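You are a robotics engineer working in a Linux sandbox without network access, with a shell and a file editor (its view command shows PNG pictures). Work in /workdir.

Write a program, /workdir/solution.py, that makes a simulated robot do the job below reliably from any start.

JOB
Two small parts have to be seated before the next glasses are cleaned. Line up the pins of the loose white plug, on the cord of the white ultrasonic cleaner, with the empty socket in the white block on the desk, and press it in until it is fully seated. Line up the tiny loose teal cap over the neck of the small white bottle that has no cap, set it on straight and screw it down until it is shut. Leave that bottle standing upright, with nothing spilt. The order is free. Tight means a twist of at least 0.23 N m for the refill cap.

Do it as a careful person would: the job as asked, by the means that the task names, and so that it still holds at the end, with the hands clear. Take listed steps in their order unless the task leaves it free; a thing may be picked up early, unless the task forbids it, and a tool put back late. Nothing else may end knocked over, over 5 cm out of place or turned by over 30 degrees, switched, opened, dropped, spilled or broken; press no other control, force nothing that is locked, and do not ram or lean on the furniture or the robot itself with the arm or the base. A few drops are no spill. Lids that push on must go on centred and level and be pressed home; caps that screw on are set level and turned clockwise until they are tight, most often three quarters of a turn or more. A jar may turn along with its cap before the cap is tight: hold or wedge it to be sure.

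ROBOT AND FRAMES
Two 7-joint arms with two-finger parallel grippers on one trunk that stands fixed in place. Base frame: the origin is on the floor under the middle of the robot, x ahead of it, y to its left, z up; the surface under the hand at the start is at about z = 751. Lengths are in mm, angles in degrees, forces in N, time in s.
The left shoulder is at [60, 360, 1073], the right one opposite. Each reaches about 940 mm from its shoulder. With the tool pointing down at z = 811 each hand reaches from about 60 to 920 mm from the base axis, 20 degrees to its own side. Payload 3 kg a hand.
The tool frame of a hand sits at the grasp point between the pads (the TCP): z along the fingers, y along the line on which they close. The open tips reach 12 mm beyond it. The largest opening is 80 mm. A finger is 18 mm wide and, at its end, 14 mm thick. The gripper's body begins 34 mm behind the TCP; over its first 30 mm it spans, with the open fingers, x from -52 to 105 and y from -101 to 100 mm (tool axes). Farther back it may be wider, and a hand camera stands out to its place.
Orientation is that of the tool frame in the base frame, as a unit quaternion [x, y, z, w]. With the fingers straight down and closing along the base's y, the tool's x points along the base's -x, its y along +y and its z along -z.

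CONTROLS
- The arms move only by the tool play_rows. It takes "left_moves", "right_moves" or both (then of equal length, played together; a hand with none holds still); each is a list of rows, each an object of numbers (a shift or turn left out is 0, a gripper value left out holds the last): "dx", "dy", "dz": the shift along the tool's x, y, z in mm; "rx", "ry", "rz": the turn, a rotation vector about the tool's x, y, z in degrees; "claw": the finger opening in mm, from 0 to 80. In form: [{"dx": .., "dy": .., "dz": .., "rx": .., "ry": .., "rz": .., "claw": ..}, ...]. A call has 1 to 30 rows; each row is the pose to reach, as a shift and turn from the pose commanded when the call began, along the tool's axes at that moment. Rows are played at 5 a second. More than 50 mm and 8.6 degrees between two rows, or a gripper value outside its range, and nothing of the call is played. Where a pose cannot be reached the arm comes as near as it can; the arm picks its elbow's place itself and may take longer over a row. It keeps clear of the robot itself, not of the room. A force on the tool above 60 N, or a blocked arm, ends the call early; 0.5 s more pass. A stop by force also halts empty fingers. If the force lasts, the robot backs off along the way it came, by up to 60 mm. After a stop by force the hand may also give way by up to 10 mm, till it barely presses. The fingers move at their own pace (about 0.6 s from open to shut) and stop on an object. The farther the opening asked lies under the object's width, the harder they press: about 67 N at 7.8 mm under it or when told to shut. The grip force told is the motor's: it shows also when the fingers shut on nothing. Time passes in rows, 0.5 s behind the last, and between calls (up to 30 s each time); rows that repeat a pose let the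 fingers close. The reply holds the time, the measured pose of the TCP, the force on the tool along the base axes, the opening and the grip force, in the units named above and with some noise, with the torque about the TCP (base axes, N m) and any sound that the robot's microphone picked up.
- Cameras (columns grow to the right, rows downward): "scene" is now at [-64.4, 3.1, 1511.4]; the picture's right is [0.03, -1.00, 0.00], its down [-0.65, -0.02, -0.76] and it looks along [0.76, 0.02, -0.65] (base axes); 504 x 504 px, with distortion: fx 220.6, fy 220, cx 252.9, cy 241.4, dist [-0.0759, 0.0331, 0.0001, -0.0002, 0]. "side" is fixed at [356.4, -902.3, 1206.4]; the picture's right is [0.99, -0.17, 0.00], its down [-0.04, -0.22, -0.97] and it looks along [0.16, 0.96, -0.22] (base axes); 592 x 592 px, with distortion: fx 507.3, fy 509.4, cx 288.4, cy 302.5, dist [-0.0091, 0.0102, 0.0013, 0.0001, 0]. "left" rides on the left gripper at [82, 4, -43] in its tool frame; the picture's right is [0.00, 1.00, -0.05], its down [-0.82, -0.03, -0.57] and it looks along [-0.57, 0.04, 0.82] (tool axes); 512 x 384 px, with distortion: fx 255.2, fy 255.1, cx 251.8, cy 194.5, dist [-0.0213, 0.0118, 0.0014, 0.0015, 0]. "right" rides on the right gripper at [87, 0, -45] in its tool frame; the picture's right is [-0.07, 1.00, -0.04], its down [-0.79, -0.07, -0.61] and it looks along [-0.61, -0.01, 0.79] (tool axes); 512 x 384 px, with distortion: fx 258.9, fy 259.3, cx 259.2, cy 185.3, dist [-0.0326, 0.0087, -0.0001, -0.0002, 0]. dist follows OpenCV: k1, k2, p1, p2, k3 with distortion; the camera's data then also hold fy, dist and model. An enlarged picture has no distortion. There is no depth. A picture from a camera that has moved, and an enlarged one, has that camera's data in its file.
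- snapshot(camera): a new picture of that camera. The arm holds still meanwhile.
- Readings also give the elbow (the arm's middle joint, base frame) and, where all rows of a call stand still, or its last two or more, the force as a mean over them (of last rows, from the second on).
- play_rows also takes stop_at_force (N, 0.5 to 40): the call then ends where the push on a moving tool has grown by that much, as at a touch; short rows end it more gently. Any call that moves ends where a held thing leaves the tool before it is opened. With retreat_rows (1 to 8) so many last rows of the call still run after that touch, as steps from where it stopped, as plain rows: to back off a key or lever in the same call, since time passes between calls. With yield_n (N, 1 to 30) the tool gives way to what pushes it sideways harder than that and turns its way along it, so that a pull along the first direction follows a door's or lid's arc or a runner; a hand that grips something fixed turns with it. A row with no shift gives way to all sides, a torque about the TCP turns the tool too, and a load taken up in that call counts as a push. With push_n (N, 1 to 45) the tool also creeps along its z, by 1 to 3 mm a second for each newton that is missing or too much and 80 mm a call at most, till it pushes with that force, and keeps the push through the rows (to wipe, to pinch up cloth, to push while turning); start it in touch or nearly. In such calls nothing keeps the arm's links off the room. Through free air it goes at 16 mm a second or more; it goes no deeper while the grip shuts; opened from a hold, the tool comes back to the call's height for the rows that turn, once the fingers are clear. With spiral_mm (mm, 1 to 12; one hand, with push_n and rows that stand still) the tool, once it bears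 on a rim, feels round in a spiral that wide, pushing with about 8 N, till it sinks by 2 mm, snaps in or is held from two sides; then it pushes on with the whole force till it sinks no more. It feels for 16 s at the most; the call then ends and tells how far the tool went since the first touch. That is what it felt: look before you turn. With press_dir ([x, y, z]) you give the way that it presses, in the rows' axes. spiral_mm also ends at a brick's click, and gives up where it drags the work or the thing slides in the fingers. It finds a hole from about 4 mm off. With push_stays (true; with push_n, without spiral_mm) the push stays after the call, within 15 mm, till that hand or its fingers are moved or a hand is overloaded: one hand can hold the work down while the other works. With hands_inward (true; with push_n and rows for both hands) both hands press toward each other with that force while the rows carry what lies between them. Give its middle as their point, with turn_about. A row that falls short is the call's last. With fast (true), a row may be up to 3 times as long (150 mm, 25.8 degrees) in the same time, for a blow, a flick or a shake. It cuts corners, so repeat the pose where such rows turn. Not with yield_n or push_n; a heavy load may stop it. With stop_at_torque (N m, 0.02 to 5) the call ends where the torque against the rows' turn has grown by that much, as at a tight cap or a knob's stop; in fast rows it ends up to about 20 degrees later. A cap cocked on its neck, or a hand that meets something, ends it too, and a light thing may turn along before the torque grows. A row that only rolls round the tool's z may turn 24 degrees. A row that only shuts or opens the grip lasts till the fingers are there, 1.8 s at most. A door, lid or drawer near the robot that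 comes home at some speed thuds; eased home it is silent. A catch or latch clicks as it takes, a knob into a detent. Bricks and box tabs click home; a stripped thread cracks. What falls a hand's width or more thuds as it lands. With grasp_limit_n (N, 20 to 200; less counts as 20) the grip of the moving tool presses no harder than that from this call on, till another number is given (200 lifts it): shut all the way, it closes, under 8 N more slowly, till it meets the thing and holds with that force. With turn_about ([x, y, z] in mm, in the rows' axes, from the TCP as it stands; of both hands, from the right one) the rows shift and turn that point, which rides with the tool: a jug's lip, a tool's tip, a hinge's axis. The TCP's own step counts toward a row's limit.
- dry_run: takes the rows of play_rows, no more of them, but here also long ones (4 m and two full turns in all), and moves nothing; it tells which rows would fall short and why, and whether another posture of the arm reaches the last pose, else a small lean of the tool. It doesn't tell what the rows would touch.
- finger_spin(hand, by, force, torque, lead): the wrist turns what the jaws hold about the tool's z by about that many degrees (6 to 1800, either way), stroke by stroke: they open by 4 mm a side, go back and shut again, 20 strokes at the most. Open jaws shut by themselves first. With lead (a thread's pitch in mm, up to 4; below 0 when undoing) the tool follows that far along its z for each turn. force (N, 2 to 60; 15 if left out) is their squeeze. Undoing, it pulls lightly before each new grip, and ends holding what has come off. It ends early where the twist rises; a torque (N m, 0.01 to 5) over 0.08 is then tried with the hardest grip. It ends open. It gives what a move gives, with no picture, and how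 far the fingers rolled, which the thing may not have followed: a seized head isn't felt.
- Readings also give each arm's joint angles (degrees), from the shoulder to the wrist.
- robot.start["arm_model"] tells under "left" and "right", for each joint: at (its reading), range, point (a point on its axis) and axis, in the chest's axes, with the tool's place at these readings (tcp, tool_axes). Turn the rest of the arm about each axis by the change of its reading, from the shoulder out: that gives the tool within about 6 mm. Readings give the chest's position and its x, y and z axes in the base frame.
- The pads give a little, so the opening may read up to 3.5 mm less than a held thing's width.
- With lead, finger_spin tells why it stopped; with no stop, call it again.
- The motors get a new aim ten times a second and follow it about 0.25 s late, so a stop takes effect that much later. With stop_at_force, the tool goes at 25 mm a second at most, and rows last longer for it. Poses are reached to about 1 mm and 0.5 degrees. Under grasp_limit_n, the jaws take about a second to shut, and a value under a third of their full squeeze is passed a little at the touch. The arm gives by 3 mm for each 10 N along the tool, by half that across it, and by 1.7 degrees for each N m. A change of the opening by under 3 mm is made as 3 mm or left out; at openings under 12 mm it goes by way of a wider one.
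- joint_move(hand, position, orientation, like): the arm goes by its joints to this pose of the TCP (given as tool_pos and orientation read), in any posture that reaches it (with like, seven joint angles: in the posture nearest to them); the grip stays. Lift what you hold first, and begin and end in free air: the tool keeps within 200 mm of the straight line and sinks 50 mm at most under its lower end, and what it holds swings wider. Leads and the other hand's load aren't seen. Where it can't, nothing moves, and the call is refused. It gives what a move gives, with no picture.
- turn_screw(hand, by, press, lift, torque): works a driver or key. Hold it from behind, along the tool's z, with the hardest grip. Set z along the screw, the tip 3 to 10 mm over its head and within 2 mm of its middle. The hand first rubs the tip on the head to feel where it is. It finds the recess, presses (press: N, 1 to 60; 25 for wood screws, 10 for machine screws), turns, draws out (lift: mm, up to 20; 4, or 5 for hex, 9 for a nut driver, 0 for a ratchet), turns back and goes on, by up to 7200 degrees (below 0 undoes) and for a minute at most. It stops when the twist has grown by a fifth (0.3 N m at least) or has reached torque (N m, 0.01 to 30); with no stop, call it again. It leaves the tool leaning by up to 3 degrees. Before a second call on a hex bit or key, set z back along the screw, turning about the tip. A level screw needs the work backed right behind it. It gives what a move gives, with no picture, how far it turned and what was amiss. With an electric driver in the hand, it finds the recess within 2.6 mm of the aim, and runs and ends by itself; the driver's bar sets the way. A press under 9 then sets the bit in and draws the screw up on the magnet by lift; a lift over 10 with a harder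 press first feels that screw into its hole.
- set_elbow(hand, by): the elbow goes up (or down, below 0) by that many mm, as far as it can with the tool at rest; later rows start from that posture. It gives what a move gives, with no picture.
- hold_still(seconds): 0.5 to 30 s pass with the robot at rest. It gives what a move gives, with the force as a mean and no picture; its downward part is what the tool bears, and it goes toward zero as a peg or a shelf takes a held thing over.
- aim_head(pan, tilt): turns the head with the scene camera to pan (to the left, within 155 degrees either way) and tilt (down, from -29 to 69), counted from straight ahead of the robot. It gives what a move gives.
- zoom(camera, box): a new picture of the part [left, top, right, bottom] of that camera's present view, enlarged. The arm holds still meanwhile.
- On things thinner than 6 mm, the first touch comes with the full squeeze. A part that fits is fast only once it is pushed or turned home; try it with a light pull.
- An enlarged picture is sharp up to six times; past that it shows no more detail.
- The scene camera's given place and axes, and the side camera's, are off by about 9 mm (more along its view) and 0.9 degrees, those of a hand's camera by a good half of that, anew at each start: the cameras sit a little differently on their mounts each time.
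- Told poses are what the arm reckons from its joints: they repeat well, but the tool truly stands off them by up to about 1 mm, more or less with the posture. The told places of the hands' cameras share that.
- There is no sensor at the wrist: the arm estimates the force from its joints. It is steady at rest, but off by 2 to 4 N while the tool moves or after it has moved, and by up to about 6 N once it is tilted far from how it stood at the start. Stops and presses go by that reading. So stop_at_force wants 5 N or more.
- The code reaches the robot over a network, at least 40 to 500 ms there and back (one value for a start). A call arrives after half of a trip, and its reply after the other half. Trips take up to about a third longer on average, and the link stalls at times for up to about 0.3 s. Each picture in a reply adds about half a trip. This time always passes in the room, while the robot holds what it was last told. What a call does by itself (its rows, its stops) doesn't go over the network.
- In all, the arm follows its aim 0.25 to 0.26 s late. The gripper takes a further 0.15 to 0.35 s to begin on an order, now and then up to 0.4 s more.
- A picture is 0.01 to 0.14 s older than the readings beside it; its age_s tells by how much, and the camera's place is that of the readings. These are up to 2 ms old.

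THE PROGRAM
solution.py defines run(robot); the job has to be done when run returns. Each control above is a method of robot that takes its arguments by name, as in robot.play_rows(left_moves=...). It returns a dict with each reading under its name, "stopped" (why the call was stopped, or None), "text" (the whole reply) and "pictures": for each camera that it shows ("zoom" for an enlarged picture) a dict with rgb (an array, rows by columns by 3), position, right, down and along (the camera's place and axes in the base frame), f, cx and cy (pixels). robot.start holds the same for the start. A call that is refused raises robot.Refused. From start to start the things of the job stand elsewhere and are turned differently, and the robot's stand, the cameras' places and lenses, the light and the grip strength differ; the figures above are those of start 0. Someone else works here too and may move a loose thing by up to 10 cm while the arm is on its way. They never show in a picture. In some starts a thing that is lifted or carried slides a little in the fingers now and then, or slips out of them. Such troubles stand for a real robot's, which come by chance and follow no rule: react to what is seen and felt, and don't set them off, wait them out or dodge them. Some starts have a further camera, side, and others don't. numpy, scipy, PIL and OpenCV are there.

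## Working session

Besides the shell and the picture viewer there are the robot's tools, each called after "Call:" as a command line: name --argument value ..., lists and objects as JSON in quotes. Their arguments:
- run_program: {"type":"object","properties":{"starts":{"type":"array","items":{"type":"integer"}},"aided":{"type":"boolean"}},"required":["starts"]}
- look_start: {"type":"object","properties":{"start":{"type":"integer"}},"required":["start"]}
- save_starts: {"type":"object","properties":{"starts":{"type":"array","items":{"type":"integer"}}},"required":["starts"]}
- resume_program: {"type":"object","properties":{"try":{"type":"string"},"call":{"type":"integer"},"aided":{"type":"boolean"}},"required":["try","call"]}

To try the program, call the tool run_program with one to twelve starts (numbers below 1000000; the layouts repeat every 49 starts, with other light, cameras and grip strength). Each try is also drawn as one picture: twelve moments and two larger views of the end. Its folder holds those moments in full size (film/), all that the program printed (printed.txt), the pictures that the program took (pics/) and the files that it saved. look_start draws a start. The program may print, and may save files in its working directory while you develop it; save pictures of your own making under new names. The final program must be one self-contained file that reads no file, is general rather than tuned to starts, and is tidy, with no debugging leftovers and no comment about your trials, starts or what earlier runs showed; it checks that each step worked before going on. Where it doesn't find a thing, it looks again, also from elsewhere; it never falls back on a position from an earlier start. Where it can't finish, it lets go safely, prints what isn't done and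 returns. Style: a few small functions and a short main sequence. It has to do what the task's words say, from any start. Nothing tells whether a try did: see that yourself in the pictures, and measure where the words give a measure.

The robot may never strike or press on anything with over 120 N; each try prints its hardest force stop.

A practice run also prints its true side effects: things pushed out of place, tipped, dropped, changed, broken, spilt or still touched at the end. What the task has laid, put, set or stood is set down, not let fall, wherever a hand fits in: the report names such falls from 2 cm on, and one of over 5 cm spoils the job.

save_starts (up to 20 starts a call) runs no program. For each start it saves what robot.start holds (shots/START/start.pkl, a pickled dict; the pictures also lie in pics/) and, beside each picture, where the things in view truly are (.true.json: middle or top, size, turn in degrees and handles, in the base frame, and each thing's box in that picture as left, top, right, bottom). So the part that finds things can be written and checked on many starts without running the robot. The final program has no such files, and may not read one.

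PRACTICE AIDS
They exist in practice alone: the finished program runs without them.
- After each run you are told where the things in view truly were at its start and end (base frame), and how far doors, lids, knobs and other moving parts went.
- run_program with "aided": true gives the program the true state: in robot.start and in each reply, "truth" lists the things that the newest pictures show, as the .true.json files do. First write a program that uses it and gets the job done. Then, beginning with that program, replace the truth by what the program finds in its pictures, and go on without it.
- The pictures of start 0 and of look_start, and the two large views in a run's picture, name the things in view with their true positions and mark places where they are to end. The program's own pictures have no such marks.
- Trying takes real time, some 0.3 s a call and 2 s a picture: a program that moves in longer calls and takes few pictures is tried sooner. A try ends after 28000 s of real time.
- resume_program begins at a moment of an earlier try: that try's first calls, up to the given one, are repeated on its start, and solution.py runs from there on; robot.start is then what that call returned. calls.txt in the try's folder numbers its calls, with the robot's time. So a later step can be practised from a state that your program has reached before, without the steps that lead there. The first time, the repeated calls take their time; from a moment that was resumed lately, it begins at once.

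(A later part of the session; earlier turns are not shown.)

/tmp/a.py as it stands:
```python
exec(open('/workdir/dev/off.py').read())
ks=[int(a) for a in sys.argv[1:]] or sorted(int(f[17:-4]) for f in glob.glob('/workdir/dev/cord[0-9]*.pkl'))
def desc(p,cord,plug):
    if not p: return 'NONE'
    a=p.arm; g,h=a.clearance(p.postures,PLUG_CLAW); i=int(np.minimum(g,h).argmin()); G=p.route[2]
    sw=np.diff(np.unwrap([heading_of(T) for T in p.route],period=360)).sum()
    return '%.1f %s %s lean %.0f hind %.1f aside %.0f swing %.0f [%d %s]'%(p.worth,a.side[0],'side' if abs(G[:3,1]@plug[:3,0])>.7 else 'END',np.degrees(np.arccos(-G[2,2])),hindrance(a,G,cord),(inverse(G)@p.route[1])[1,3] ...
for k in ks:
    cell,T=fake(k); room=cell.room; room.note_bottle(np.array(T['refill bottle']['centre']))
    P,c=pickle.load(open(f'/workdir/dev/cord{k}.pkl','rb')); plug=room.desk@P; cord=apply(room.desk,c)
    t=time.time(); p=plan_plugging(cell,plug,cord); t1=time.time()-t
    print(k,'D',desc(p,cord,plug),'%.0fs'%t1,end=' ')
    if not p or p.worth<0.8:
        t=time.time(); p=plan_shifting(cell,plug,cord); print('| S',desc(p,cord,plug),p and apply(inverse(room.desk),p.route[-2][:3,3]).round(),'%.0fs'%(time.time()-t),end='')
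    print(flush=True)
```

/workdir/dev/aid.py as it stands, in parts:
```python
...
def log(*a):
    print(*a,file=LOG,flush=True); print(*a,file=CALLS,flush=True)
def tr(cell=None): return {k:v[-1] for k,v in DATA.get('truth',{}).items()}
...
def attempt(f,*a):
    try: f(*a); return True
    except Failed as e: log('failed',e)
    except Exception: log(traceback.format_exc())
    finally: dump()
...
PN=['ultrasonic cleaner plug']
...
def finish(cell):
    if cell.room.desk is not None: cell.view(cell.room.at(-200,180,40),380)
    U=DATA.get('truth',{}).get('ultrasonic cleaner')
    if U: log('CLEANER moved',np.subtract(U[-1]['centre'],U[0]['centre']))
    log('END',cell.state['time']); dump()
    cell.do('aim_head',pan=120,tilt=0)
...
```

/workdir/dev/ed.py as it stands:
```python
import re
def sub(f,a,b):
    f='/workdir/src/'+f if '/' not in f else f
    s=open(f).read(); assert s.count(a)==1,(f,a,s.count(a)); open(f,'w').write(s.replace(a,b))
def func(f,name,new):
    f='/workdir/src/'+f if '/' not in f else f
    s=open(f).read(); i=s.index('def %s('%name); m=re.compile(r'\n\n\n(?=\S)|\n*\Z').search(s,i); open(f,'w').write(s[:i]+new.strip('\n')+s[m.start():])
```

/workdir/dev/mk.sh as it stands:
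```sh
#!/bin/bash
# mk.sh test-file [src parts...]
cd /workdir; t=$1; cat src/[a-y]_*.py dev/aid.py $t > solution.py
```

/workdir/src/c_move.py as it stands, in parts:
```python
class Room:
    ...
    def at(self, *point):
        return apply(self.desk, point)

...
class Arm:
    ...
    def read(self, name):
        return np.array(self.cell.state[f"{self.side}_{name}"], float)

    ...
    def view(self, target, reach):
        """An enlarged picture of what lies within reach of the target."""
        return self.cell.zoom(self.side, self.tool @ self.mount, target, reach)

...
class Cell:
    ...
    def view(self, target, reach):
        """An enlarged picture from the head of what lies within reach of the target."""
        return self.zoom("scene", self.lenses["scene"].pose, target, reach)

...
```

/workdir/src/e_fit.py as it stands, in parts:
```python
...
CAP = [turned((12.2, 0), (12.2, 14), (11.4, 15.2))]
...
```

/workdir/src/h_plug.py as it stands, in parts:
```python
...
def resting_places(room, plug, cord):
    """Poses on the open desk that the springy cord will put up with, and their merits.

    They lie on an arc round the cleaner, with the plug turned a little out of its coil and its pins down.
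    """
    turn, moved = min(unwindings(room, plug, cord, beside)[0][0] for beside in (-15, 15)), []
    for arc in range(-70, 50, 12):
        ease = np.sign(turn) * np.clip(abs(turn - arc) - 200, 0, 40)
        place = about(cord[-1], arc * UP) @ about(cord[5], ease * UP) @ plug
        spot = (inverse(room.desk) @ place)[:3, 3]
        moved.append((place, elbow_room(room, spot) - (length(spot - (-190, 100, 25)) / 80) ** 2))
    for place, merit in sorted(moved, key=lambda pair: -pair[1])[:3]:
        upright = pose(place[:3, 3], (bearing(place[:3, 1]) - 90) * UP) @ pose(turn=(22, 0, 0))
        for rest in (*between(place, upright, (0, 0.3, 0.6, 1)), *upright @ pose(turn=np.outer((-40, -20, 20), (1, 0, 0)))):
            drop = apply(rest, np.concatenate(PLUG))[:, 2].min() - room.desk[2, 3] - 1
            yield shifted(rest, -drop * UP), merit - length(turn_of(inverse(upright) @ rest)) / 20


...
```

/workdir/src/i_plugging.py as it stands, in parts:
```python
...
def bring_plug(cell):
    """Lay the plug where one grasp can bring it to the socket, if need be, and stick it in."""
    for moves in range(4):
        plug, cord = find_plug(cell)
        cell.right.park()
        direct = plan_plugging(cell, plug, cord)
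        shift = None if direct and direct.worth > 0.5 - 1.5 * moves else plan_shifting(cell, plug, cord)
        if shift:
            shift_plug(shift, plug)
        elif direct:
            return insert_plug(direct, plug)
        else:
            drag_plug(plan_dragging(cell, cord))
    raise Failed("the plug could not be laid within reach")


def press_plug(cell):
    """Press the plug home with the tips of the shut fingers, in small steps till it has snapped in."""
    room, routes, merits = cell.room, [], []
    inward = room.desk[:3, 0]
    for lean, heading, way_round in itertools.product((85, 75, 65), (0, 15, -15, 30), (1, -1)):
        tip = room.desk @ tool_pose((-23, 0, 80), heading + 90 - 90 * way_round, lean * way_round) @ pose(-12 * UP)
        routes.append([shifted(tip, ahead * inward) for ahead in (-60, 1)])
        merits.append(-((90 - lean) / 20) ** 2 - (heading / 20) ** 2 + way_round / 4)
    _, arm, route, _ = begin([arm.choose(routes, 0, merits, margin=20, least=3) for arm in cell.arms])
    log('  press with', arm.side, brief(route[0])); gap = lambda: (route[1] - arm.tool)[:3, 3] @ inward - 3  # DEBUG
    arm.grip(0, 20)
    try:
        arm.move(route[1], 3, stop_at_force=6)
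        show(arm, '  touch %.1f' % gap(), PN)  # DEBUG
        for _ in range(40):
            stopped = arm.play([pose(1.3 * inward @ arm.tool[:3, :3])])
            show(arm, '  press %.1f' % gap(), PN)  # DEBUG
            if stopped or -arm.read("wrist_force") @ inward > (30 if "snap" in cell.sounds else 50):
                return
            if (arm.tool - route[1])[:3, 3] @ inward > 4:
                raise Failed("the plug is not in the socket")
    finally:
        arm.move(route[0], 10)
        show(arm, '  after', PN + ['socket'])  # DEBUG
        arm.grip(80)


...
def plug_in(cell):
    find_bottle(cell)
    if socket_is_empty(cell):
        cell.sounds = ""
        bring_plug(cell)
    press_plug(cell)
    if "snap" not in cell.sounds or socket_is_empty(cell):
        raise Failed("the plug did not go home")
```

```bash
cd /workdir && cat dev/t1.py dev/t2.py dev/t_cap.py; cat dev/a.py dev/pa.sh dev/ds.py dev/off.py; ls runs | tail -20
```

```text
def run(robot):
    cell=Cell(robot)
    if not attempt(survey,cell): return
    for step in (set_cap,screw_cap):
        for k in range(3):
            if attempt(step,cell): break
        else: break
    attempt(find_plug,cell); attempt(cell.right.park)
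_fh=find_holes
def find_holes(v,h):
    r=_fh(v,h); store('holes',view=pack(v),r=r); return r
def collect(cell):
    room=cell.room; arm=cell.right
    for a in cell.arms: a.park()
    middle=room.at(-165,130,28)
    store('coarse',view=pack(cell.view(middle,255)))
    for side in (250,130):
        if arm.aim(middle,side,60,420): store('coarse',view=pack(arm.view(middle,255)))
    place=np.array(tr()['ultrasonic cleaner plug']['centre'])+(0,0,8)+RNG.normal(size=3)*(5,5,0)
    near,wide=[],[]
    for side, slope in ((250, 45), (190, 75), (185, 40), (125, 50)):
        if arm.aim(place, side, slope, 250):
            near.append(arm.view(place, 60)); wide.append(arm.view(place + 25 * UP, 140))
    share,plug=fit_plug(near,place,room.desk[2,3]); trace_cord(room,wide,plug)
    t=tr()['ultrasonic cleaner plug']; log('PLUG err',(apply(plug,(0,0,-9.5))-t['centre']).round(1),t['tilt'],np.degrees(np.arccos(plug[2,2])).round())
    arm.park()
def run(robot):
    cell=Cell(robot)
    if not attempt(survey,cell): return
    for step in (set_cap,screw_cap):
        for k in range(3):
            if attempt(step,cell): break
        else: break
    attempt(collect,cell)
    T=tr(); log('CAP',np.subtract(T['refill cap']['centre'],T['refill bottle']['centre']))
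    cell.turn_head(120,0)
def run(robot):
    cell=Cell(Spy(robot)); T=tr(cell); desk=cell.room.desk=true_desk(cell); a=cell.right
    N=['refill cap','refill bottle']
    for arm in (cell.left,cell.right): arm.move(arm.rest)
    cell.do('aim_head',pan=0,tilt=45)
    collect(cell); T={k:v[-1] for k,v in DATA['truth'].items()}; cell.do('snapshot',camera='right')
    B=np.array(T['refill bottle']['centre'])-[0,0,52]; C=np.array(T['refill cap']['centre'])+[0,0,8]
    M=B+[0,0,104]
    tp=lambda p,h=180,l=0:tool_pose(p,h,l)
    p=begin([a.choose([[tp(C+[0,0,150],h),tp(C,h),tp(M+[0,0,60],h),tp(M,h)] for h in range(0,360,30)],50)])
    h=np.degrees(np.arctan2(p.route[0][1,0],p.route[0][0,0])); ex=p.route[0][:3,0]
    a.grip(50); a.settle(p.route[1]); a.grip(0); show(a,'grip',N)
    a.move(p.route[0]); a.settle(p.route[2]); cell.do('snapshot',camera='right'); show(a,'over',N)
    def hook(M):
        at=lambda x,d,th: tp(M+ex*(10.3+x)-UP*d,h,-th)@pose((-10.3,0,-15.3))
        a.settle(at(2.5,-5,18)); I=inverse(a.tool)
        st=a.play([I@at(*r) for r in ((2.5,-1,18),(2.5,2,18),(2.5,2,18),(0,2,18),(-1.5,2,18),(-2.2,2.3,12),(-2.8,2.6,6),(-3.3,3,0),(-3.3,4,0))])
        z1=a.tool[2,3]-15.3-M[2]
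        a.move(at(-1,11,0),2,stop_at_force=7)
        return z1,a.tool[2,3]-15.3-M[2]
    for off in ((0,0,0),(1,0,0),(0,1,0),(-1,0,0),(0,-1,0),(0,0,1),(0,0,-1),(0,0,0)):
        a.move(shifted(a.tool,(0,0,20)),5)
        M=np.array(tr(cell)['refill bottle']['centre']); M[2]=B[2]+104
        r=hook(M+off); T=tr(cell); log('hook',off,np.round(r,1),np.array(T[N[1]]['centre'])-M,T[N[1]]['tilt'],T[N[0]]['tilt'])
    if a.tool[2,3]>M[2]+12.5: return
    z=a.tool[2,3]
    for k in range(2):
        a.grip(40); 
        back=a.read('joint angles')[6]+195
        P=np.array(tr(cell)[N[0]]['centre'])+[0,0,6]
        hh=np.degrees(np.arctan2(a.tool[1,0],a.tool[0,0]))
        a.move(tp(P+UP*4,hh))
        a.play([pose(turn=(0,0,-t)) for t in np.linspace(0,back,int(back/20)+2)[1:]]) if back<175 else [a.play([pose(turn=(0,0,-t)) for t in np.linspace(0,back/2,int(back/40)+2)[1:]]) for _ in range(2)]
        hh=np.degrees(np.arctan2(a.tool[1,0],a.tool[0,0])); a.move(tp(P,hh))
        a.grip(0); show(a,'regrip',N)
        for j in range(3):
            a.play([np.eye(4)]*(5 if j==0 else 0)+[pose(turn=(0,0,t)) for t in np.linspace(0,100,9)[1:]],push_n=20); show(a,'turn',N)
        a.play([pose((0,0,-6))]); show(a,'unload',N)
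    a.grip(40); a.move(shifted(a.tool,(0,0,100))); show(a,'up',N); a.park()
    B=np.array(tr(cell)['refill bottle']['centre'])-[0,0,52]
    out=[]
    for a in (cell.left,cell.right):
        for h in range(-150,151,30):
            R=[]
            for pitch,hh in ((6,62),(12,57),(20,50)):
                g=tool_pose(B+[0,0,hh],h,90-pitch)@pose((0,0,-3)); R.append([g@pose((10,0,-70)),g])
            p=a.choose(R,70,margin=15)
            if not p: continue
            R=[]
            for lean in (45,55,65):
                for az in (240,205,170):
                    g=[tool_pose(B+[0,0,105],h+az-d,lean) for d in (0,50)]; R.append([g[0]@pose((0,0,-50)),*g])
            q=a.other.choose(R,40,margin=20,beside=a.kin.solve(p.posture[None],p.route[-1])[0][0])
            if q: out.append((p.worth+q.worth,p,q))
    _,p,q=max(out,key=lambda o:o[0]); H,a=p.arm,q.arm; log(H.side,p.posture,q.posture,p.route[1],q.route[1])
    cell.room.place('bottle',B,22,107)
    H.grip(70); begin([p]); H.move(p.route[1],15); show(H,'H at',N); H.grip(0); show(H,'H grip',N)
    begin([q]); a.move(q.route[1],15); show(a,'at',N)
    for k in range(3):
        cell.do('hold_still',seconds=.5); show(a,'free %s'%H.read('ft_torque'),N)
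        a.grip(0); show(a,'grip %s'%H.read('ft_torque'),N)
        o=[]
        for j in range(14):
            ax=a.tool[:3,:3].T@-UP
            a.play([pose(turn=ax*t) for t in ([1],[.5,1,1.5,2],[1,2,3])[k]]); T=tr(cell)
            o.append((a.read('ft_torque')[2],H.read('ft_torque')[2],T[N[0]]['yaw'],T[N[1]]['yaw'],length(H.read('wrist_force'))))
            if 'sound' in cell.state['text'] or 'crack' in cell.state['text']: show(a,'snd')
        log(np.array(o).T)
        a.grip(40); show(a,'open %s'%H.read('ft_torque'),N); a.move(q.route[1])
    cell.do('snapshot',camera=H.side); cell.do('snapshot',camera=a.side); cell.do('snapshot',camera='side'); a.move(q.route[0]); H.grip(70); H.move(p.route[0],15); show(H,'end',N)
# a.py K | RUN:idx ... offline planner
exec(open('/workdir/dev/ds.py').read())
src=open('/workdir/dev/aid.py').read(); exec(src[src.index('def _pd'):src.index("trace('plan_plugging'")])
ks=sys.argv[1:] or sorted((f[17:-4] for f in glob.glob('/workdir/dev/cord[0-9]*.pkl')),key=int)
def desc(p,cord,plug):
    if not p: return 'NONE'
    a=p.arm; g,h=a.clearance(p.postures,44); i=int(np.minimum(g,h).argmin())
    return '%.1f %s %s [%d %s]'%(p.worth,a.side[0],_pd(p,0,plug,cord),i,why(a,p.postures[i],44,1))
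def state(k):
    if ':' in k:
        r,i=k.split(':'); D=load(r); e=[e for e in D['cord'] if 'plug' in e][int(i)]; cell,T=fake(int(r.split('start')[1])%49)
        cell.room.desk=D['desk']; cell.room.boxes['bottle']=e['boxes']['bottle']; return cell,e['plug'],e['r']
    cell,T=fake(int(k)); room=cell.room; room.note_bottle(np.array(T['refill bottle']['centre']))
    P,c=pickle.load(open(f'/workdir/dev/cord{k}.pkl','rb')); return cell,room.desk@P,apply(room.desk,c)
if __name__=='__main__':
  for k in ks:
    cell,plug,cord=state(k); room=cell.room
    t=time.time(); p=plan_plugging(cell,plug,cord); t1=time.time()-t
    out='%s roll %.0f D %s %.0fs'%(k,np.degrees(np.arctan2(-plug[2,0],plug[2,2])),desc(p,cord,plug),t1)
    if (not p or p.worth<0) and os.environ.get('S'):
        t=time.time(); p=plan_shifting(cell,plug,cord); out+=' | S %s %s %.0fs'%(desc(p,cord,plug),p and apply(inverse(room.desk),p.route[-2][:3,3]).round(),time.time()-t)
    print(out,flush=True)
#!/bin/bash
export OMP_NUM_THREADS=1 OPENBLAS_NUM_THREADS=1; cd /workdir; n=$(( ($#+1)/2 ))
python dev/a.py "${@:1:$n}" > /tmp/o1 2>&1 & [ $# -gt 1 ] && python dev/a.py "${@:$((n+1))}" > /tmp/o2 2>&1; wait; cat /tmp/o1; [ $# -gt 1 ] && cat /tmp/o2
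exec(open('/workdir/dev/off.py').read())
from mont import mont
def load(run): return pickle.load(open(f'/workdir/runs/{run}/data.pkl','rb'))
def bgr(v): return np.ascontiguousarray(np.clip(v.rgb if isinstance(v,View) else v['rgb'],0,255).astype(np.uint8)[...,::-1])
def calib(D):
    v=View(D['scene_socket'][0]); px=find_holes(v,831); P=v.on_level(px,831); sights=[('scene',v,px)]
    for cam,tag in (('left','left_socket'),('right','socket')):
        for p in D[tag]:
            v=View(p); sights.append((cam,v,find_holes(v,831)))
    return calibrate(sights,pose(P.mean(0)-[0,0,80]))
def draw(v,shape,place,half=None):
    im=bgr(v); im=np.clip(im*(200/np.percentile(im,98)),0,255).astype(np.uint8)
    for p in outline(shape,place,v)[1]: cv2.circle(im,tuple((p*8).round().astype(int)),6,(0,0,255),-1,cv2.LINE_AA,3)
    if half:
        c=v.project(place[:3,3]); r=int(half*v.scale(place[:3,3])); im=cv2.resize(cv2.getRectSubPix(im,(2*r,2*r),tuple(c.round())),(300,300),interpolation=cv2.INTER_CUBIC)
    return im
def unpack(p): return View(dict(p,rgb=cv2.imdecode(p['rgb'],1)))
def runs(*pats): return [os.path.basename(d) for p in pats for d in sorted(glob.glob('/workdir/runs/%s*'%p))]
def sheet(ims,cols,out='/tmp/m.png'):
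    h=max(i.shape[0] for i in ims); w=max(i.shape[1] for i in ims); rows=-(-len(ims)//cols); M=np.zeros((rows*h,cols*w,3),np.uint8)
    for k,i in enumerate(ims):
        if i.ndim==2: i=np.dstack([np.clip(i,0,255).astype(np.uint8)]*3)
        M[k//cols*h:k//cols*h+i.shape[0],k%cols*w:k%cols*w+i.shape[1]]=i
    cv2.imwrite(out,M)
def label(im,t): cv2.putText(im,t,(3,14),0,0.45,(0,255,255),1,cv2.LINE_AA); return im
import sys,glob,pickle,os,time
sys.path.insert(0,'/workdir/dev')
from truth import things
exec(''.join(open(f).read() for f in sorted(glob.glob('/workdir/src/[a-y]_*.py'))))
np.set_printoptions(precision=2,suppress=True,linewidth=220)
class Fake:
    def __init__(s,k): s.start=pickle.load(open(f'/workdir/shots/{k}/start.pkl','rb'))
def fake(k):
    cell=Cell(Fake(k)); T=things(k); S=T['socket']
    cell.room.desk=pose(S['centre'],(0,0,S['yaw']+90))@pose((-11,0,-80))
    for a in (cell.left,cell.right):
        Q,ok=a.kin.solve(a.read('joint angles')[None],a.rest[None]); setq(a,Q[0])
    return cell,T
def setq(a,q):
    T=a.kin.chain(np.array(q,float)[None])[0,6]@a.kin.tool; s=a.cell.state
    s[a.side+'_joint angles']=q; s[a.side+'_tool_pos']=T[:3,3]; s[a.side+'_orientation']=Rotation.from_matrix(T[:3,:3]).as_quat()
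def why(a,q,claw,n=3):
    c,r=a.kin.spheres(q[None],claw); c=c[:,:-3]; r=r[:-3]; L=apply(inverse(a.cell.room.desk),c[0]); o=[]
    g=L[:,2]-r; o.append((g.min().round(),'floor',int(g.argmin())))
    for name,(lo,hi) in a.cell.room.boxes.items():
        g=length(L-np.clip(L,lo,hi))-r; o.append((g.min().round(),name,int(g.argmin())))
    return ' '.join('%s#%d:%d'%(b,c,a) for a,b,c in sorted(o)[:n])
RAISED=(0,13,17,20,22,27,28,32,33,37,43,44,47)
def guess_plug(k,T):
    t=T['ultrasonic cleaner plug']; tilt=t['tilt']*(-1 if k in RAISED else 1)
    return pose(t['centre'],t['yaw']*UP)@pose(turn=(tilt,0,0))@pose(9.5*UP)
046_start37
047_start0
047_start13
047_start18
047_start28
047_start32
047_start37
047_start40
047_start43
048_start40
049_start40
050_start40
051_start40
052_start40
053_start13
053_start18
053_start28
053_start32
053_start37
053_start43
```

View /workdir/start0/pics/000_scene.png

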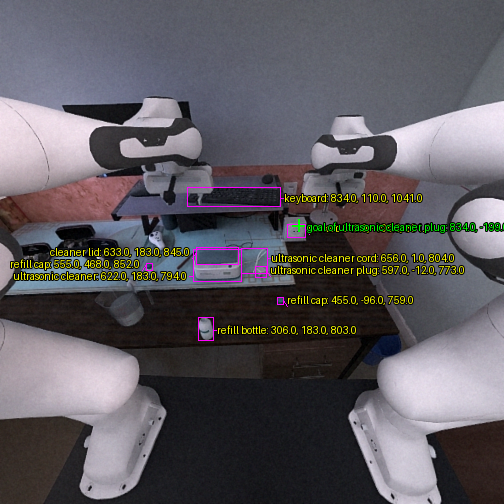

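```bash
cd /workdir && time dev/pa.sh 0 3 4 9 13 17 18 20 22 28 32 34 35 36 37 38 39 40 42 43 46 48
```

```text
0 roll -1 D -2.8 r {side l60 r24 h2.3 a0 w74} [2 floor#20:11] 14s
3 roll -0 D 1.1 r {side l1 r0 h0.0 a0 w249} [2 floor#1:45] 5s
4 roll 1 D -0.0 r {side l29 r18 h0.0 a-0 w-240} [9 block#20:15] 1s
9 roll 7 D 1.1 r {side l6 r-0 h0.0 a0 w62} [9 block#1:34] 14s
13 roll 2 D -1.3 r {side^ l27 r5 h1.1 a4 w117} [4 shelf#26:20] 11s
17 roll -38 D -0.2 r {SLV^ l26 r10 h0.0 a0 w-16} [0 shelf end#22:22] 15s
18 roll 0 D -3.8 l {SLV^ l45 r-15 h1.2 a-24 w146} [2 floor#18:16] 2s
20 roll -1 D 0.5 r {side l56 r13 h0.0 a0 w-242} [2 floor#20:15] 14s
22 roll -0 D 1.7 r {side l24 r-0 h0.0 a0 w-253} [2 cleaner#22:21] 2s
28 roll 1 D -0.7 r {side^ l26 r-5 h0.0 a0 w129} [0 shelf end#11:17] 6s
32 roll -1 D -9.6 r {side^ l13 r6 h5.7 a24 w-100} [8 floor#22:13] 8s
34 roll 2 D 0.1 r {side l40 r17 h0.0 a0 w-203} [3 shelf#27:6] 1s
35 roll -0 D 1.5 r {side l33 r-10 h0.0 a0 w-216} [2 cleaner#2:21] 20s
36 roll 70 D -11.7 r {SLV^ l37 r-40 h10.2 a0 w181} [9 block#0:5] 4s
37 roll -2 D -13.7 r {SLV^ l41 r10 h7.5 a20 w-176} [8 floor#22:3] 3s
38 roll 1 D 2.3 l {side l2 r0 h0.0 a0 w-153} [9 shelf end#30:33] 2s
39 roll -1 D -5.3 r {side^ l5 r1 h3.8 a-0 w-118} [0 shelf#26:13] 5s
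40 roll 1 D 0.8 r {side l34 r0 h0.0 a-0 w-165} [8 floor#22:17] 21s
42 roll 0 D 0.0 r {side l26 r-7 h0.0 a0 w-120} [1 cleaner#19:17] 3s
43 roll -1 D -2.9 r {SLV^ l42 r-35 h1.7 a0 w186} [2 floor#10:6] 18s
46 roll 1 D -0.5 r {side l38 r-29 h0.0 a0 w-176} [9 block#18:8] 4s
48 roll -1 D 1.1 r {side l35 r-8 h0.0 a0 w-182} [2 cleaner#2:16] 21s
real	1m41.674s
user	3m8.782s
sys	0m2.031s
```

```bash
cd /workdir && python - <<'E'
exec(open('dev/ed.py').read())
sub('i_plugging.py','direct.worth > 0.5 - 1.5 * moves','direct.worth > -1.5 * (moves + 1)')
sub('h_plug.py','ease = np.sign(turn) * np.clip(abs(turn - arc) - 200, 0, 40)','ease = np.clip(turn - arc + 200, -40, 0)')
sub('i_plugging.py','''        cell.sounds = ""
        bring_plug(cell)
''','''        cell.sounds = ""
        cell.room.boxes.pop("cord", None)
        bring_plug(cell)
''')
sub('i_plugging.py','''    press_plug(cell)
    if "snap"''','''    press_plug(cell)
    cell.room.boxes["cord"] = [(-165, 110, 0), (-60, 290, 90)]
    if "snap"''')
E
cat > dev/t9.py <<'E'
_run=run
def run(robot):
    attempt(_run,robot); cell=CELL[0]
    if cell.room.desk is not None: cell.view(cell.room.at(-400,200,40),380)
    T=tr()
    if T: log('NOTE CAP',np.subtract(T['refill cap']['centre'],T['refill bottle']['centre']),'PLUG',np.subtract(T[PN[0]]['centre'],T['socket']['centre']))
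    finish(cell)
E
dev/mk.sh dev/t9.py
```

```text
(no output)
```

Call:
run_program --starts '[198,201,202,203,204,206]' --aided true

```text
start 198: the program ran to its end; ended at 598 s after 484 calls; force stops 0; side effects: none; picture: runs/054_start198/film.png
truly, at the start (base frame, mm): ultrasonic cleaner plug middle [811.0, -40.0, 762.0], turned -54.0 degrees; socket middle [806.0, -154.0, 821.0], turned -88.0 degrees; refill bottle middle [455.0, 114.0, 793.0], turned 151.0 degrees; cleaner start button middle [549.0, 174.0, 825.0], slid to -0.0 (shut 0.0, open 2.0); cleaner lid middle [608.0, 236.0, 834.0], turned to -0.0 degrees (shut 0.0, open 98.0); keyboard middle [791.0, 160.0, 1031.0], turned -85.0 degrees; ultrasonic cleaner middle [597.0, 235.0, 783.0], turned -88.0 degrees; refill cap middle [534.0, 543.0, 842.0], turned -76.0 degrees
truly, at the end (base frame, mm): ultrasonic cleaner plug middle [792.0, -154.0, 821.0], turned -90.0 degrees; socket middle [806.0, -154.0, 821.0], turned -88.0 degrees; refill bottle middle [455.0, 117.0, 793.0], turned 147.0 degrees; refill cap middle [534.0, 543.0, 842.0], turned -76.0 degrees; measuring jug middle [381.0, 615.0, 813.0], turned -88.0 degrees; empty refill bottle middle [534.0, 543.0, 794.0], turned -76.0 degrees
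truly, parts that move: cleaner start button slides from 0 (shut) to 2 (open) mm: -0 at the start, -0 to -0 on the way, -0 at the end; cleaner lid turns from 0 (shut) to 98 (open) degrees: -0 at the start, -0 to -0 on the way, -0 at the end; reading glasses left temple turns from 84 (shut) to 0 (open) degrees: 0 at the start, 0 to 0 on the way, 0 at the end; desk lamp switch slides from 0 (shut) to 2 (open) mm: -0 at the start, -0 to -0 on the way, -0 at the end; reading glasses right temple turns from 88 (shut) to 0 (open) degrees: 0 at the start, 0 to 0 on the way, 0 at the end; monitor screen turns from 0 (shut) to 15 (open) degrees: -0 at the start, -0 to -0 on the way, -0 at the end; computer power button slides from 0 (shut) to 2 (open) mm: -0 at the start, -0 to -0 on the way, -0 at the end; top pedestal drawer slides from 0 (shut) to 455 (open) mm: 0 at the start, 0 to 0 on the way, 0 at the end
shut_bottle, try 1: play_rows was refused: row 1 steps farther than a row can; nothing moved
shut_bottle, try 2: no standing bottle was found
shut_bottle, try 3: no standing bottle was found
shut_bottle, try 4: no standing bottle was found
shut_bottle, try 5: no standing bottle was found
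shut_bottle, try 6: no standing bottle was found
shut_bottle, try 7: no standing bottle was found
Not done: the cap is not screwed tight on the bottle.

start 201: the program ran to its end; ended at 831 s after 528 calls; force stops 0; side effects: none; picture: runs/054_start201/film.png
truly, at the start (base frame, mm): ultrasonic cleaner plug middle [762.0, -23.0, 778.0], turned 63.0 degrees; socket middle [973.0, -184.0, 836.0], turned -90.0 degrees; refill bottle middle [446.0, -19.0, 808.0], turned -167.0 degrees; cleaner start button middle [726.0, 151.0, 840.0], slid to -0.0 (shut 0.0, open 2.0); cleaner lid middle [787.0, 211.0, 849.0], turned to -0.0 degrees (shut 0.0, open 98.0); ultrasonic cleaner middle [776.0, 211.0, 798.0], turned -90.0 degrees; keyboard middle [966.0, 141.0, 1044.0], turned -88.0 degrees; refill cap middle [600.0, -67.0, 763.0], turned -52.0 degrees; refill cap middle [710.0, 506.0, 857.0], turned -53.0 degrees; ultrasonic cleaner cord middle [800.0, -27.0, 773.0]
truly, at the end (base frame, mm): ultrasonic cleaner plug middle [960.0, -184.0, 836.0], turned -90.0 degrees; socket middle [973.0, -184.0, 836.0], turned -90.0 degrees; refill bottle middle [449.0, -17.0, 808.0], turned -165.0 degrees; measuring jug middle [522.0, 613.0, 828.0], turned -49.0 degrees
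truly, parts that move: cleaner start button slides from 0 (shut) to 2 (open) mm: -0 at the start, -0 to -0 on the way, -0 at the end; cleaner lid turns from 0 (shut) to 98 (open) degrees: -0 at the start, -0 to -0 on the way, -0 at the end; reading glasses left temple turns from 84 (shut) to 0 (open) degrees: 0 at the start, 0 to 0 on the way, 0 at the end; reading glasses right temple turns from 88 (shut) to 0 (open) degrees: 0 at the start, 0 to 0 on the way, 0 at the end; top pedestal drawer slides from 0 (shut) to 455 (open) mm: 0 at the start, 0 to 0 on the way, 0 at the end; computer power button slides from 0 (shut) to 2 (open) mm: -0 at the start, -0 to -0 on the way, -0 at the end; desk lamp switch slides from 0 (shut) to 2 (open) mm: -0 at the start, -0 to -0 on the way, -0 at the end; middle pedestal drawer slides from 0 (shut) to 455 (open) mm: 0 at the start, 0 to 0 on the way, 0 at the end
shut_bottle, try 1: play_rows was refused: row 1 steps farther than a row can; nothing moved
shut_bottle, try 2: play_rows was refused: row 1 steps farther than a row can; nothing moved

start 202: the program ran to its end; ended at 686 s after 431 calls; force stops 0; side effects: none; picture: runs/054_start202/film.png
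truly, at the start (base frame, mm): ultrasonic cleaner plug middle [669.0, 11.0, 765.0], turned 46.0 degrees; socket middle [799.0, -203.0, 824.0], turned -96.0 degrees; refill bottle middle [325.0, 201.0, 796.0], turned 124.0 degrees; keyboard middle [829.0, 131.0, 1033.0], turned -94.0 degrees; cleaner lid middle [655.0, 209.0, 837.0], turned to -0.0 degrees (shut 0.0, open 98.0); refill cap middle [614.0, 505.0, 845.0], turned -115.0 degrees; cleaner start button middle [587.0, 156.0, 828.0], slid to -0.0 (shut 0.0, open 2.0); ultrasonic cleaner middle [644.0, 210.0, 786.0], turned -96.0 degrees; empty refill bottle middle [614.0, 505.0, 797.0], turned -115.0 degrees; lens brush middle [683.0, 427.0, 752.0], turned -7.0 degrees
truly, at the end (base frame, mm): ultrasonic cleaner plug middle [786.0, -201.0, 824.0], turned -96.0 degrees; socket middle [799.0, -203.0, 824.0], turned -96.0 degrees; refill bottle middle [327.0, 203.0, 796.0], turned 123.0 degrees; refill cap middle [614.0, 505.0, 845.0], turned -115.0 degrees; measuring jug middle [480.0, 615.0, 816.0], turned -96.0 degrees
truly, parts that move: cleaner lid turns from 0 (shut) to 98 (open) degrees: -0 at the start, -0 to -0 on the way, -0 at the end; cleaner start button slides from 0 (shut) to 2 (open) mm: -0 at the start, -0 to -0 on the way, -0 at the end; reading glasses left temple turns from 84 (shut) to 0 (open) degrees: 0 at the start, 0 to 0 on the way, 0 at the end; desk lamp switch slides from 0 (shut) to 2 (open) mm: -0 at the start, -0 to -0 on the way, -0 at the end; reading glasses right temple turns from 88 (shut) to 0 (open) degrees: 0 at the start, 0 to 0 on the way, 0 at the end; top pedestal drawer slides from 0 (shut) to 455 (open) mm: 0 at the start, 0 to 0 on the way, 0 at the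 end; computer power button slides from 0 (shut) to 2 (open) mm: -0 at the start, -0 to -0 on the way, -0 at the end; middle pedestal drawer slides from 0 (shut) to 455 (open) mm: 0 at the start, 0 to 0 on the way, 0 at the end
plug_in, try 1: the plug has turned in the fingers

start 203: the program ran to its end; ended at 1002 s after 684 calls; force stops 0; side effects: none; picture: runs/054_start203/film.png
truly, at the start (base frame, mm): ultrasonic cleaner plug middle [817.0, -100.0, 773.0], turned -52.0 degrees; socket middle [812.0, -228.0, 832.0], turned -95.0 degrees; refill bottle middle [444.0, 82.0, 804.0], turned -38.0 degrees; keyboard middle [833.0, 97.0, 1041.0], turned -93.0 degrees; cleaner start button middle [594.0, 128.0, 836.0], slid to -0.0 (shut 0.0, open 2.0); cleaner lid middle [661.0, 182.0, 845.0], turned to -0.0 degrees (shut 0.0, open 98.0); ultrasonic cleaner middle [650.0, 183.0, 794.0], turned -95.0 degrees; refill cap middle [432.0, -87.0, 759.0], turned -39.0 degrees
truly, at the end (base frame, mm): ultrasonic cleaner plug middle [798.0, -226.0, 832.0], turned -95.0 degrees; socket middle [812.0, -228.0, 832.0], turned -95.0 degrees; refill bottle middle [444.0, 88.0, 804.0], turned -40.0 degrees; measuring jug middle [479.0, 585.0, 824.0], turned -95.0 degrees; refill cap middle [613.0, 475.0, 853.0], turned -62.0 degrees
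truly, parts that move: cleaner start button slides from 0 (shut) to 2 (open) mm: -0 at the start, -0 to -0 on the way, -0 at the end; cleaner lid turns from 0 (shut) to 98 (open) degrees: -0 at the start, -0 to -0 on the way, -0 at the end; reading glasses left temple turns from 84 (shut) to 0 (open) degrees: 0 at the start, 0 to 0 on the way, 0 at the end; reading glasses right temple turns from 88 (shut) to 0 (open) degrees: 0 at the start, 0 to 0 on the way, 0 at the end; desk lamp switch slides from 0 (shut) to 2 (open) mm: -0 at the start, -0 to -0 on the way, -0 at the end; monitor screen turns from 0 (shut) to 15 (open) degrees: -0 at the start, -0 to -0 on the way, -0 at the end; computer power button slides from 0 (shut) to 2 (open) mm: -0 at the start, -0 to -0 on the way, -0 at the end; top pedestal drawer slides from 0 (shut) to 455 (open) mm: 0 at the start, 0 to 0 on the way, 0 at the end
plug_in, try 1: what the hand carried slipped out or got caught
shut_bottle, try 1: play_rows was refused: row 1 steps farther than a row can; nothing moved
shut_bottle, try 2: play_rows was refused: row 1 steps farther than a row can; nothing moved

start 204: the program ran to its end; ended at 768 s after 531 calls; force stops 0; side effects: none; picture: runs/054_start204/film.png
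truly, at the start (base frame, mm): ultrasonic cleaner plug middle [874.0, 90.0, 772.0], turned 45.0 degrees; socket middle [922.0, -52.0, 832.0], turned -83.0 degrees; refill bottle middle [575.0, 62.0, 804.0], turned -82.0 degrees; cleaner start button middle [636.0, 251.0, 836.0], slid to -0.0 (shut 0.0, open 2.0); cleaner lid middle [690.0, 318.0, 845.0], turned to -0.0 degrees (shut 0.0, open 98.0); keyboard middle [876.0, 270.0, 1042.0], turned -81.0 degrees; ultrasonic cleaner middle [679.0, 316.0, 794.0], turned -83.0 degrees; refill cap middle [528.0, 9.0, 759.0], turned -68.0 degrees
truly, at the end (base frame, mm): ultrasonic cleaner plug middle [908.0, -54.0, 832.0], turned -83.0 degrees; socket middle [922.0, -52.0, 832.0], turned -83.0 degrees; refill bottle middle [575.0, 61.0, 804.0], turned -90.0 degrees; refill cap middle [578.0, 603.0, 852.0], turned -123.0 degrees; measuring jug middle [429.0, 674.0, 824.0], turned -83.0 degrees
truly, parts that move: cleaner start button slides from 0 (shut) to 2 (open) mm: -0 at the start, -0 to -0 on the way, -0 at the end; cleaner lid turns from 0 (shut) to 98 (open) degrees: -0 at the start, -0 to -0 on the way, -0 at the end; reading glasses left temple turns from 84 (shut) to 0 (open) degrees: 0 at the start, 0 to 0 on the way, 0 at the end; desk lamp switch slides from 0 (shut) to 2 (open) mm: -0 at the start, -0 to -0 on the way, -0 at the end; reading glasses right temple turns from 88 (shut) to 0 (open) degrees: 0 at the start, 0 to 0 on the way, 0 at the end; computer power button slides from 0 (shut) to 2 (open) mm: -0 at the start, -0 to -0 on the way, -0 at the end; top pedestal drawer slides from 0 (shut) to 455 (open) mm: 0 at the start, 0 to 0 on the way, 0 at the end; middle pedestal drawer slides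 from 0 (shut) to 455 (open) mm: 0 at the start, 0 to 0 on the way, 0 at the end
shut_bottle, try 1: play_rows was refused: row 1 steps farther than a row can; nothing moved

start 206: the program ran to its end; ended at 1197 s after 661 calls; force stops 0; side effects: none; picture: runs/054_start206/film.png
truly, at the start (base frame, mm): ultrasonic cleaner plug middle [662.0, -102.0, 766.0], turned 155.0 degrees; socket middle [801.0, -198.0, 824.0], turned -90.0 degrees; refill bottle middle [457.0, 94.0, 796.0], turned -110.0 degrees; keyboard middle [795.0, 127.0, 1033.0], turned -88.0 degrees; cleaner start button middle [555.0, 138.0, 828.0], slid to -0.0 (shut 0.0, open 2.0); cleaner lid middle [617.0, 198.0, 837.0], turned to -0.0 degrees (shut 0.0, open 98.0); ultrasonic cleaner middle [606.0, 198.0, 786.0], turned -90.0 degrees; refill cap middle [418.0, -90.0, 751.0], turned -124.0 degrees; reading glasses middle [749.0, 98.0, 768.0], turned -82.0 degrees; ultrasonic cleaner cord middle [682.0, -46.0, 768.0]; refill cap middle [545.0, 510.0, 845.0], turned -83.0 degrees
truly, at the end (base frame, mm): ultrasonic cleaner plug middle [787.0, -198.0, 824.0], turned -90.0 degrees; socket middle [801.0, -198.0, 824.0], turned -90.0 degrees; refill bottle middle [463.0, 96.0, 796.0], turned -96.0 degrees; refill cap middle [545.0, 510.0, 845.0], turned -83.0 degrees; measuring jug middle [366.0, 579.0, 816.0], turned -34.0 degrees; empty refill bottle middle [545.0, 510.0, 797.0], turned -83.0 degrees
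truly, parts that move: cleaner start button slides from 0 (shut) to 2 (open) mm: -0 at the start, -0 to -0 on the way, -0 at the end; cleaner lid turns from 0 (shut) to 98 (open) degrees: -0 at the start, -0 to -0 on the way, -0 at the end; reading glasses left temple turns from 84 (shut) to 0 (open) degrees: 0 at the start, 0 to 0 on the way, 0 at the end; desk lamp switch slides from 0 (shut) to 2 (open) mm: -0 at the start, -0 to -0 on the way, -0 at the end; reading glasses right temple turns from 88 (shut) to 0 (open) degrees: -0 at the start, -0 to -0 on the way, -0 at the end; monitor screen turns from 0 (shut) to 15 (open) degrees: -0 at the start, -0 to -0 on the way, -0 at the end; computer power button slides from 0 (shut) to 2 (open) mm: -0 at the start, -0 to -0 on the way, -0 at the end; top pedestal drawer slides from 0 (shut) to 455 (open) mm: 0 at the start, 0 to 0 on the way, 0 at the end
shut_bottle, try 1: play_rows was refused: row 1 steps farther than a row can; nothing moved
shut_bottle, try 2: play_rows was refused: row 1 steps farther than a row can; nothing moved
```

```bash
cd /workdir && python dev/s3.py 054 && sed -n '/press_plug/,$p' runs/054_start198/log.txt | cut -c1-200 | head -60; grep -B8 -A3 REFUSED runs/054_start198/long.txt | cut -c1-220
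```

```text
054_start198:
  #100 fit 0.87 z0.91 s(0.63r){END l54 r-50 h0.0 a0 w-58} c0.86 c0.88 shift
  #170 fit 0.99 z0.9 p(2.39r){side l10 r0 h0.0 a-0 w34} c0.95 c0.91 h0.97 touch13.6 in8.9 insert touch7.6 *snap* press REFUSED !play_rows was refused: r g49.9 !no standing bottle was f g50.2 !no standing bottle was f g50.2 !no standing bottle was f g50.2 !no standing bottle was f g50.2 !no standing bottle was f g50.2 !no standing bottle was f g50.2 CAP [ 0.  0. 52.] PLUG [-14.   0.   0.]
  cleaner [0. 0. 0.]
054_start201:
  #85 fit 0.89 z0.97 p(1.75r){side l29 r-8 h0.0 a-0 w-165} c0.96 c0.92 h0.96 touch11.8 in10.1 insert touch6.2 *snap* press REFUSED !play_rows was refused: r g50.2 REFUSED !play_rows was refused: r g49.6 s(2.86r) CAP [ 0.  0. 47.] PLUG [-13.   0.   0.]
  cleaner [0. 0. 0.]
054_start202:
  #95 fit 0.95 z0.9 p(-0.30r){side l16 r4 h0.0 a0 w-130} c0.98 c0.95 h0.86 !the plug has turned in t g52.1
  #180 fit 0.95 z0.89 p(-0.35r){side l7 r0 h0.0 a-0 w-141} c0.97 c0.93 h0.96 touch6.8 in6.8 insert touch5.5 *snap* press s(2.45r) CAP [ 0.  0. 47.] PLUG [-13.   2.   0.]
  cleaner [0. 0. 0.]
054_start203:
  #95 fit 0.96 z0.91 s(1.08r){END l54 r-50 h0.0 a-0 w-58} c0.96 c0.97 !what the hand carried sl g57.7
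  #169 fit 0.94 z0.9 p(-6.23r){SLV^ l52 r10 h4.2 a0 w-237} s(1.42l){side l56 r-11 h0.0 a-0 w-37} c0.96 c0.94 shift
  #245 fit 0.94 z0.88 p(2.65r){side l16 r-0 h0.0 a0 w5} c0.95 c0.95 h0.93 touch17.5 spiral12.2 in12.1 insert touch12.4 *snap* press REFUSED !play_rows was refused: r g50.2 REFUSED !play_rows was refused: r g50.2 s(2.65r) CAP [ 0.  0. 47.] PLUG [-14.   2.   0.]
  cleaner [0. 0. 0.]
054_start204:
  #102 fit 0.95 z0.88 s(-0.82l){side l52 r-42 h0.0 a0 w-58} c0.94 c0.97 shift
  #178 fit 0.96 z0.88 p(0.23r){side l11 r-4 h0.0 a0 w-65} c0.98 c0.95 h0.96 touch10.9 in7.2 insert touch6.6 *snap* press REFUSED !play_rows was refused: r g49.5 s(2.80r) CAP [ 0.  0. 47.] PLUG [-14.  -2.   0.]
  cleaner [0. 0. 0.]
054_start206:
  #105 fit 0.92 z0.71 p(-4.38r){side^ l18 r28 h0.0 a0 w-53} s(1.28r){END l29 r40 h0.0 a-0 w-26} c0.94 c0.93 shift
  #174 fit 0.97 z0.98 p(1.54r){side l38 r-0 h0.0 a-0 w-210} c0.97 c0.97 h0.94 touch10.8 in9.2 insert touch5.1 *snap* press REFUSED !play_rows was refused: r g50.5 REFUSED !play_rows was refused: r g50.2 s(2.83r) CAP [ 0.  0. 47.] PLUG [-14.   0.   0.]
  cleaner [0. 0. 0.]
#233 press_plug   
#239 socket_is_empty False  
#241 measure Fit(0.15 [395.  104.2 740.6] z[0. 0. 1.] h180) bottle scene 
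#242 measure Fit(0.30 [537.  150.9 740.6] z[0. 0. 1.] h180) bottle scene 
#243 measure Fit(0.92 [451.4 114.5 740.6] z[0. 0. 1.] h180) bottle scene 
#244 find_bottle [451.4  114.53 740.57] | False  
#257 fit_cap Fit(0.99 [413.1 -37.6 740.6] z[0.02 0.   1.  ] h180) hollow 0.02 
#262 measure Fit(0.99 [413.4 -37.6 740.4] z[0. 0. 1.] h180) cap right 
#268 measure Fit(0.98 [414.  -37.5 739.5] z[0. 0. 1.] h180) cap right 
#277 measure Fit(0.97 [455.1 114.4 740.2] z[0. 0. 1.] h180) bottle right 
   #279 play_ r 383.0 [449.9, 113.4, 875.0] F [-1.9, 0.5, 0.8] Tz -0.25 0.04 gap 24.0 54.9 [123.  78. -82. 117.  89.  64. 119.]  ['right hand out of reach, approached as far as the arm can: row 15 (ro
REFUSED 280 play_rows row 1 steps farther than a row can; nothing moved 0 0 from False
#280 hook FAILED play_rows was refused: row 1 steps farther than a row can; nothing moved
#285 set_cap FAILED play_rows was refused: row 1 steps farther than a row can; nothing moved
TROUBLE shut_bottle play_rows was refused: row 1 steps farther than a row can; nothing moved
#292 measure Fit(0.16 [395.1 104.1 740.6] z[0. 0. 1.] h180) bottle scene 
#293 measure Fit(0.28 [537.1 151.1 740.6] z[0. 0. 1.] h180) bottle scene 
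#294 measure Fit(0.91 [451.4 114.5 740.6] z[0. 0. 1.] h180) bottle scene 
#295 find_bottle [451.4  114.54 740.57] | False  
#307 fit_cap Fit(1.00 [413.5 -37.3 740.4] z[0.03 0.01 1.  ] h-180) hollow 0.03 
#312 measure Fit(0.99 [413.1 -37.6 740.6] z[0. 0. 1.] h180) cap right 
#318 measure Fit(0.99 [413.2 -37.4 739.7] z[0. 0. 1.] h180) cap right 
#327 measure Fit(1.00 [454.4 114.1 740.6] z[0. 0. 1.] h180) bottle right 
#334 hook True held [-0.   0.3 15.2] z[-0.01 -0.   -1.  ] h-0 turn 0 depth -8.0 
#336 set_cap   
#343 measure Fit(0.14 [394.9 106.6 740.6] z[0. 0. 1.] h180) bottle scene 
#344 measure Fit(0.29 [536.7 150.3 740.6] z[0. 0. 1.] h180) bottle scene 
#345 measure Fit(0.19 [257.8  83.9 740.6] z[0. 0. 1.] h180) bottle scene 
#350 measure Fit(0.23 [425.4  81.  740.6] z[0. 0. 1.] h180) bottle right 
#351 measure Fit(0.23 [219.9 123.6 740.6] z[0. 0. 1.] h180) bottle right 
#352 measure Fit(0.30 [538.5 -30.9 740.6] z[0. 0. 1.] h180) bottle right 
#357 measure Fit(0.23 [ 555.3 -215.9  740.6] z[0. 0. 1.] h180) bottle right 
#358 measure Fit(0.25 [406.9 143.3 740.6] z[0. 0. 1.] h180) bottle right 
#359 measure Fit(0.30 [521.6 163.6 740.6] z[0. 0. 1.] h180) bottle right 
#359 find_bottle FAILED no standing bottle was found
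TROUBLE shut_bottle no standing bottle was found
#366 measure Fit(0.15 [394.9 106.2 740.6] z[0. 0. 1.] h180) bottle scene 
#367 measure Fit(0.29 [536.8 150.7 740.6] z[0. 0. 1.] h180) bottle scene 
#368 measure Fit(0.39 [190.5   3.2 740.6] z[0. 0. 1.] h180) bottle scene 
#373 measure Fit(0.23 [430.6  86.5 740.6] z[0. 0. 1.] h180) bottle right 
#374 measure Fit(0.19 [159.  196.3 740.6] z[0. 0. 1.] h180) bottle right 
#375 measure Fit(0.21 [221.  128.8 740.6] z[0. 0. 1.] h180) bottle right 
#380 measure Fit(0.22 [ 553.1 -211.9  740.6] z[0. 0. 1.] h180) bottle right 
#381 measure Fit(0.27 [406.3 143.  740.6] z[0. 0. 1.] h180) bottle right 
#382 measure Fit(0.31 [521.6 163.8 740.6] z[0. 0. 1.] h180) bottle right 
#382 find_bottle FAILED no standing bottle was found
TROUBLE shut_bottle no standing bottle was found
#389 measure Fit(0.15 [394.8 106.4 740.6] z[0. 0. 1.] h180) bottle scene 
#390 measure Fit(0.29 [536.7 150.6 740.6] z[0. 0. 1.] h180) bottle scene 
#391 measure Fit(0.38 [190.3   3.1 740.6] z[0. 0. 1.] h180) bottle scene 
#396 measure Fit(0.22 [429.9  85.8 740.6] z[0. 0. 1.] h180) bottle right 
#397 measure Fit(0.21 [221.1 129.  740.6] z[0. 0. 1.] h180) bottle right 
#398 measure Fit(0.23 [294.9  52.  740.6] z[0. 0. 1.] h180) bottle right 
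#403 measure Fit(0.24 [ 557.  -210.9  740.6] z[0. 0. 1.] h180) bottle right 
#404 measure Fit(0.25 [406.3 142.3 740.6] z[0. 0. 1.] h180) bottle right 
#405 measure Fit(0.34 [271.4 116.7 740.6] z[0. 0. 1.] h180) bottle right 
#405 find_bottle FAILED no standing bottle was found
TROUBLE shut_bottle no standing bottle was found
#412 measure Fit(0.14 [394.9 106.2 740.6] z[0. 0. 1.] h180) bottle scene 
#413 measure Fit(0.29 [536.8 150.3 740.6] z[0. 0. 1.] h180) bottle scene 
   #273 play_ r 371.0 [414.2, -37.8, 755.3] F [-0.8, -1.0, -0.1] Tz -0.01 0.09 gap 49.9 0.0 [ 26.  28.  13. 138. -23.  16.  59.]  
   #274 play_ r 372.6 [414.3, -37.7, 755.4] F [-1.5, -0.1, 0.4] Tz -0.01 0.09 gap 24.0 55.1 [ 26.  28.  13. 138. -23.  16.  59.]  
   #275 play_ r 375.2 [414.1, -37.2, 880.4] F [-0.9, -0.8, -2.7] Tz -0.14 -0.02 gap 24.0 55.5 [ 17.   8.  24. 142.  -7.  31.  47.]  
   #276 play_ r 378.2 [451.0, 114.8, 890.5] F [-1.5, -1.0, -0.2] Tz -0.15 0.06 gap 24.0 55.2 [ 29.  27.  23. 113. -15.  43.  60.]  
   #277 zoom right
#277 measure Fit(0.97 [455.1 114.4 740.2] z[0. 0. 1.] h180) bottle right 
   #278 zoom right
   #279 play_ r 383.0 [449.9, 113.4, 875.0] F [-1.9, 0.5, 0.8] Tz -0.25 0.04 gap 24.0 54.9 [123.  78. -82. 117.  89.  64. 119.]  ['right hand out of reach, approached as far as the arm can: row 15 (row 15: joint 7 at its
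REFUSED 280 play_rows row 1 steps farther than a row can; nothing moved 0 0 from False
#280 hook FAILED play_rows was refused: row 1 steps farther than a row can; nothing moved
   #281 play_ r 384.5 [448.7, 115.6, 898.1] F [-1.3, -0.3, -1.1] Tz -0.25 0.08 gap 24.0 55.1 [124.  77. -85. 117.  88.  66. 119.]  
   #282 play_ r 389.0 [413.2, -36.4, 880.9] F [-0.1, -0.8, -1.5] Tz -0.24 0.11 gap 24.0 54.6 [127.  68. -87. 135.  77.  73.  -5.]  
```

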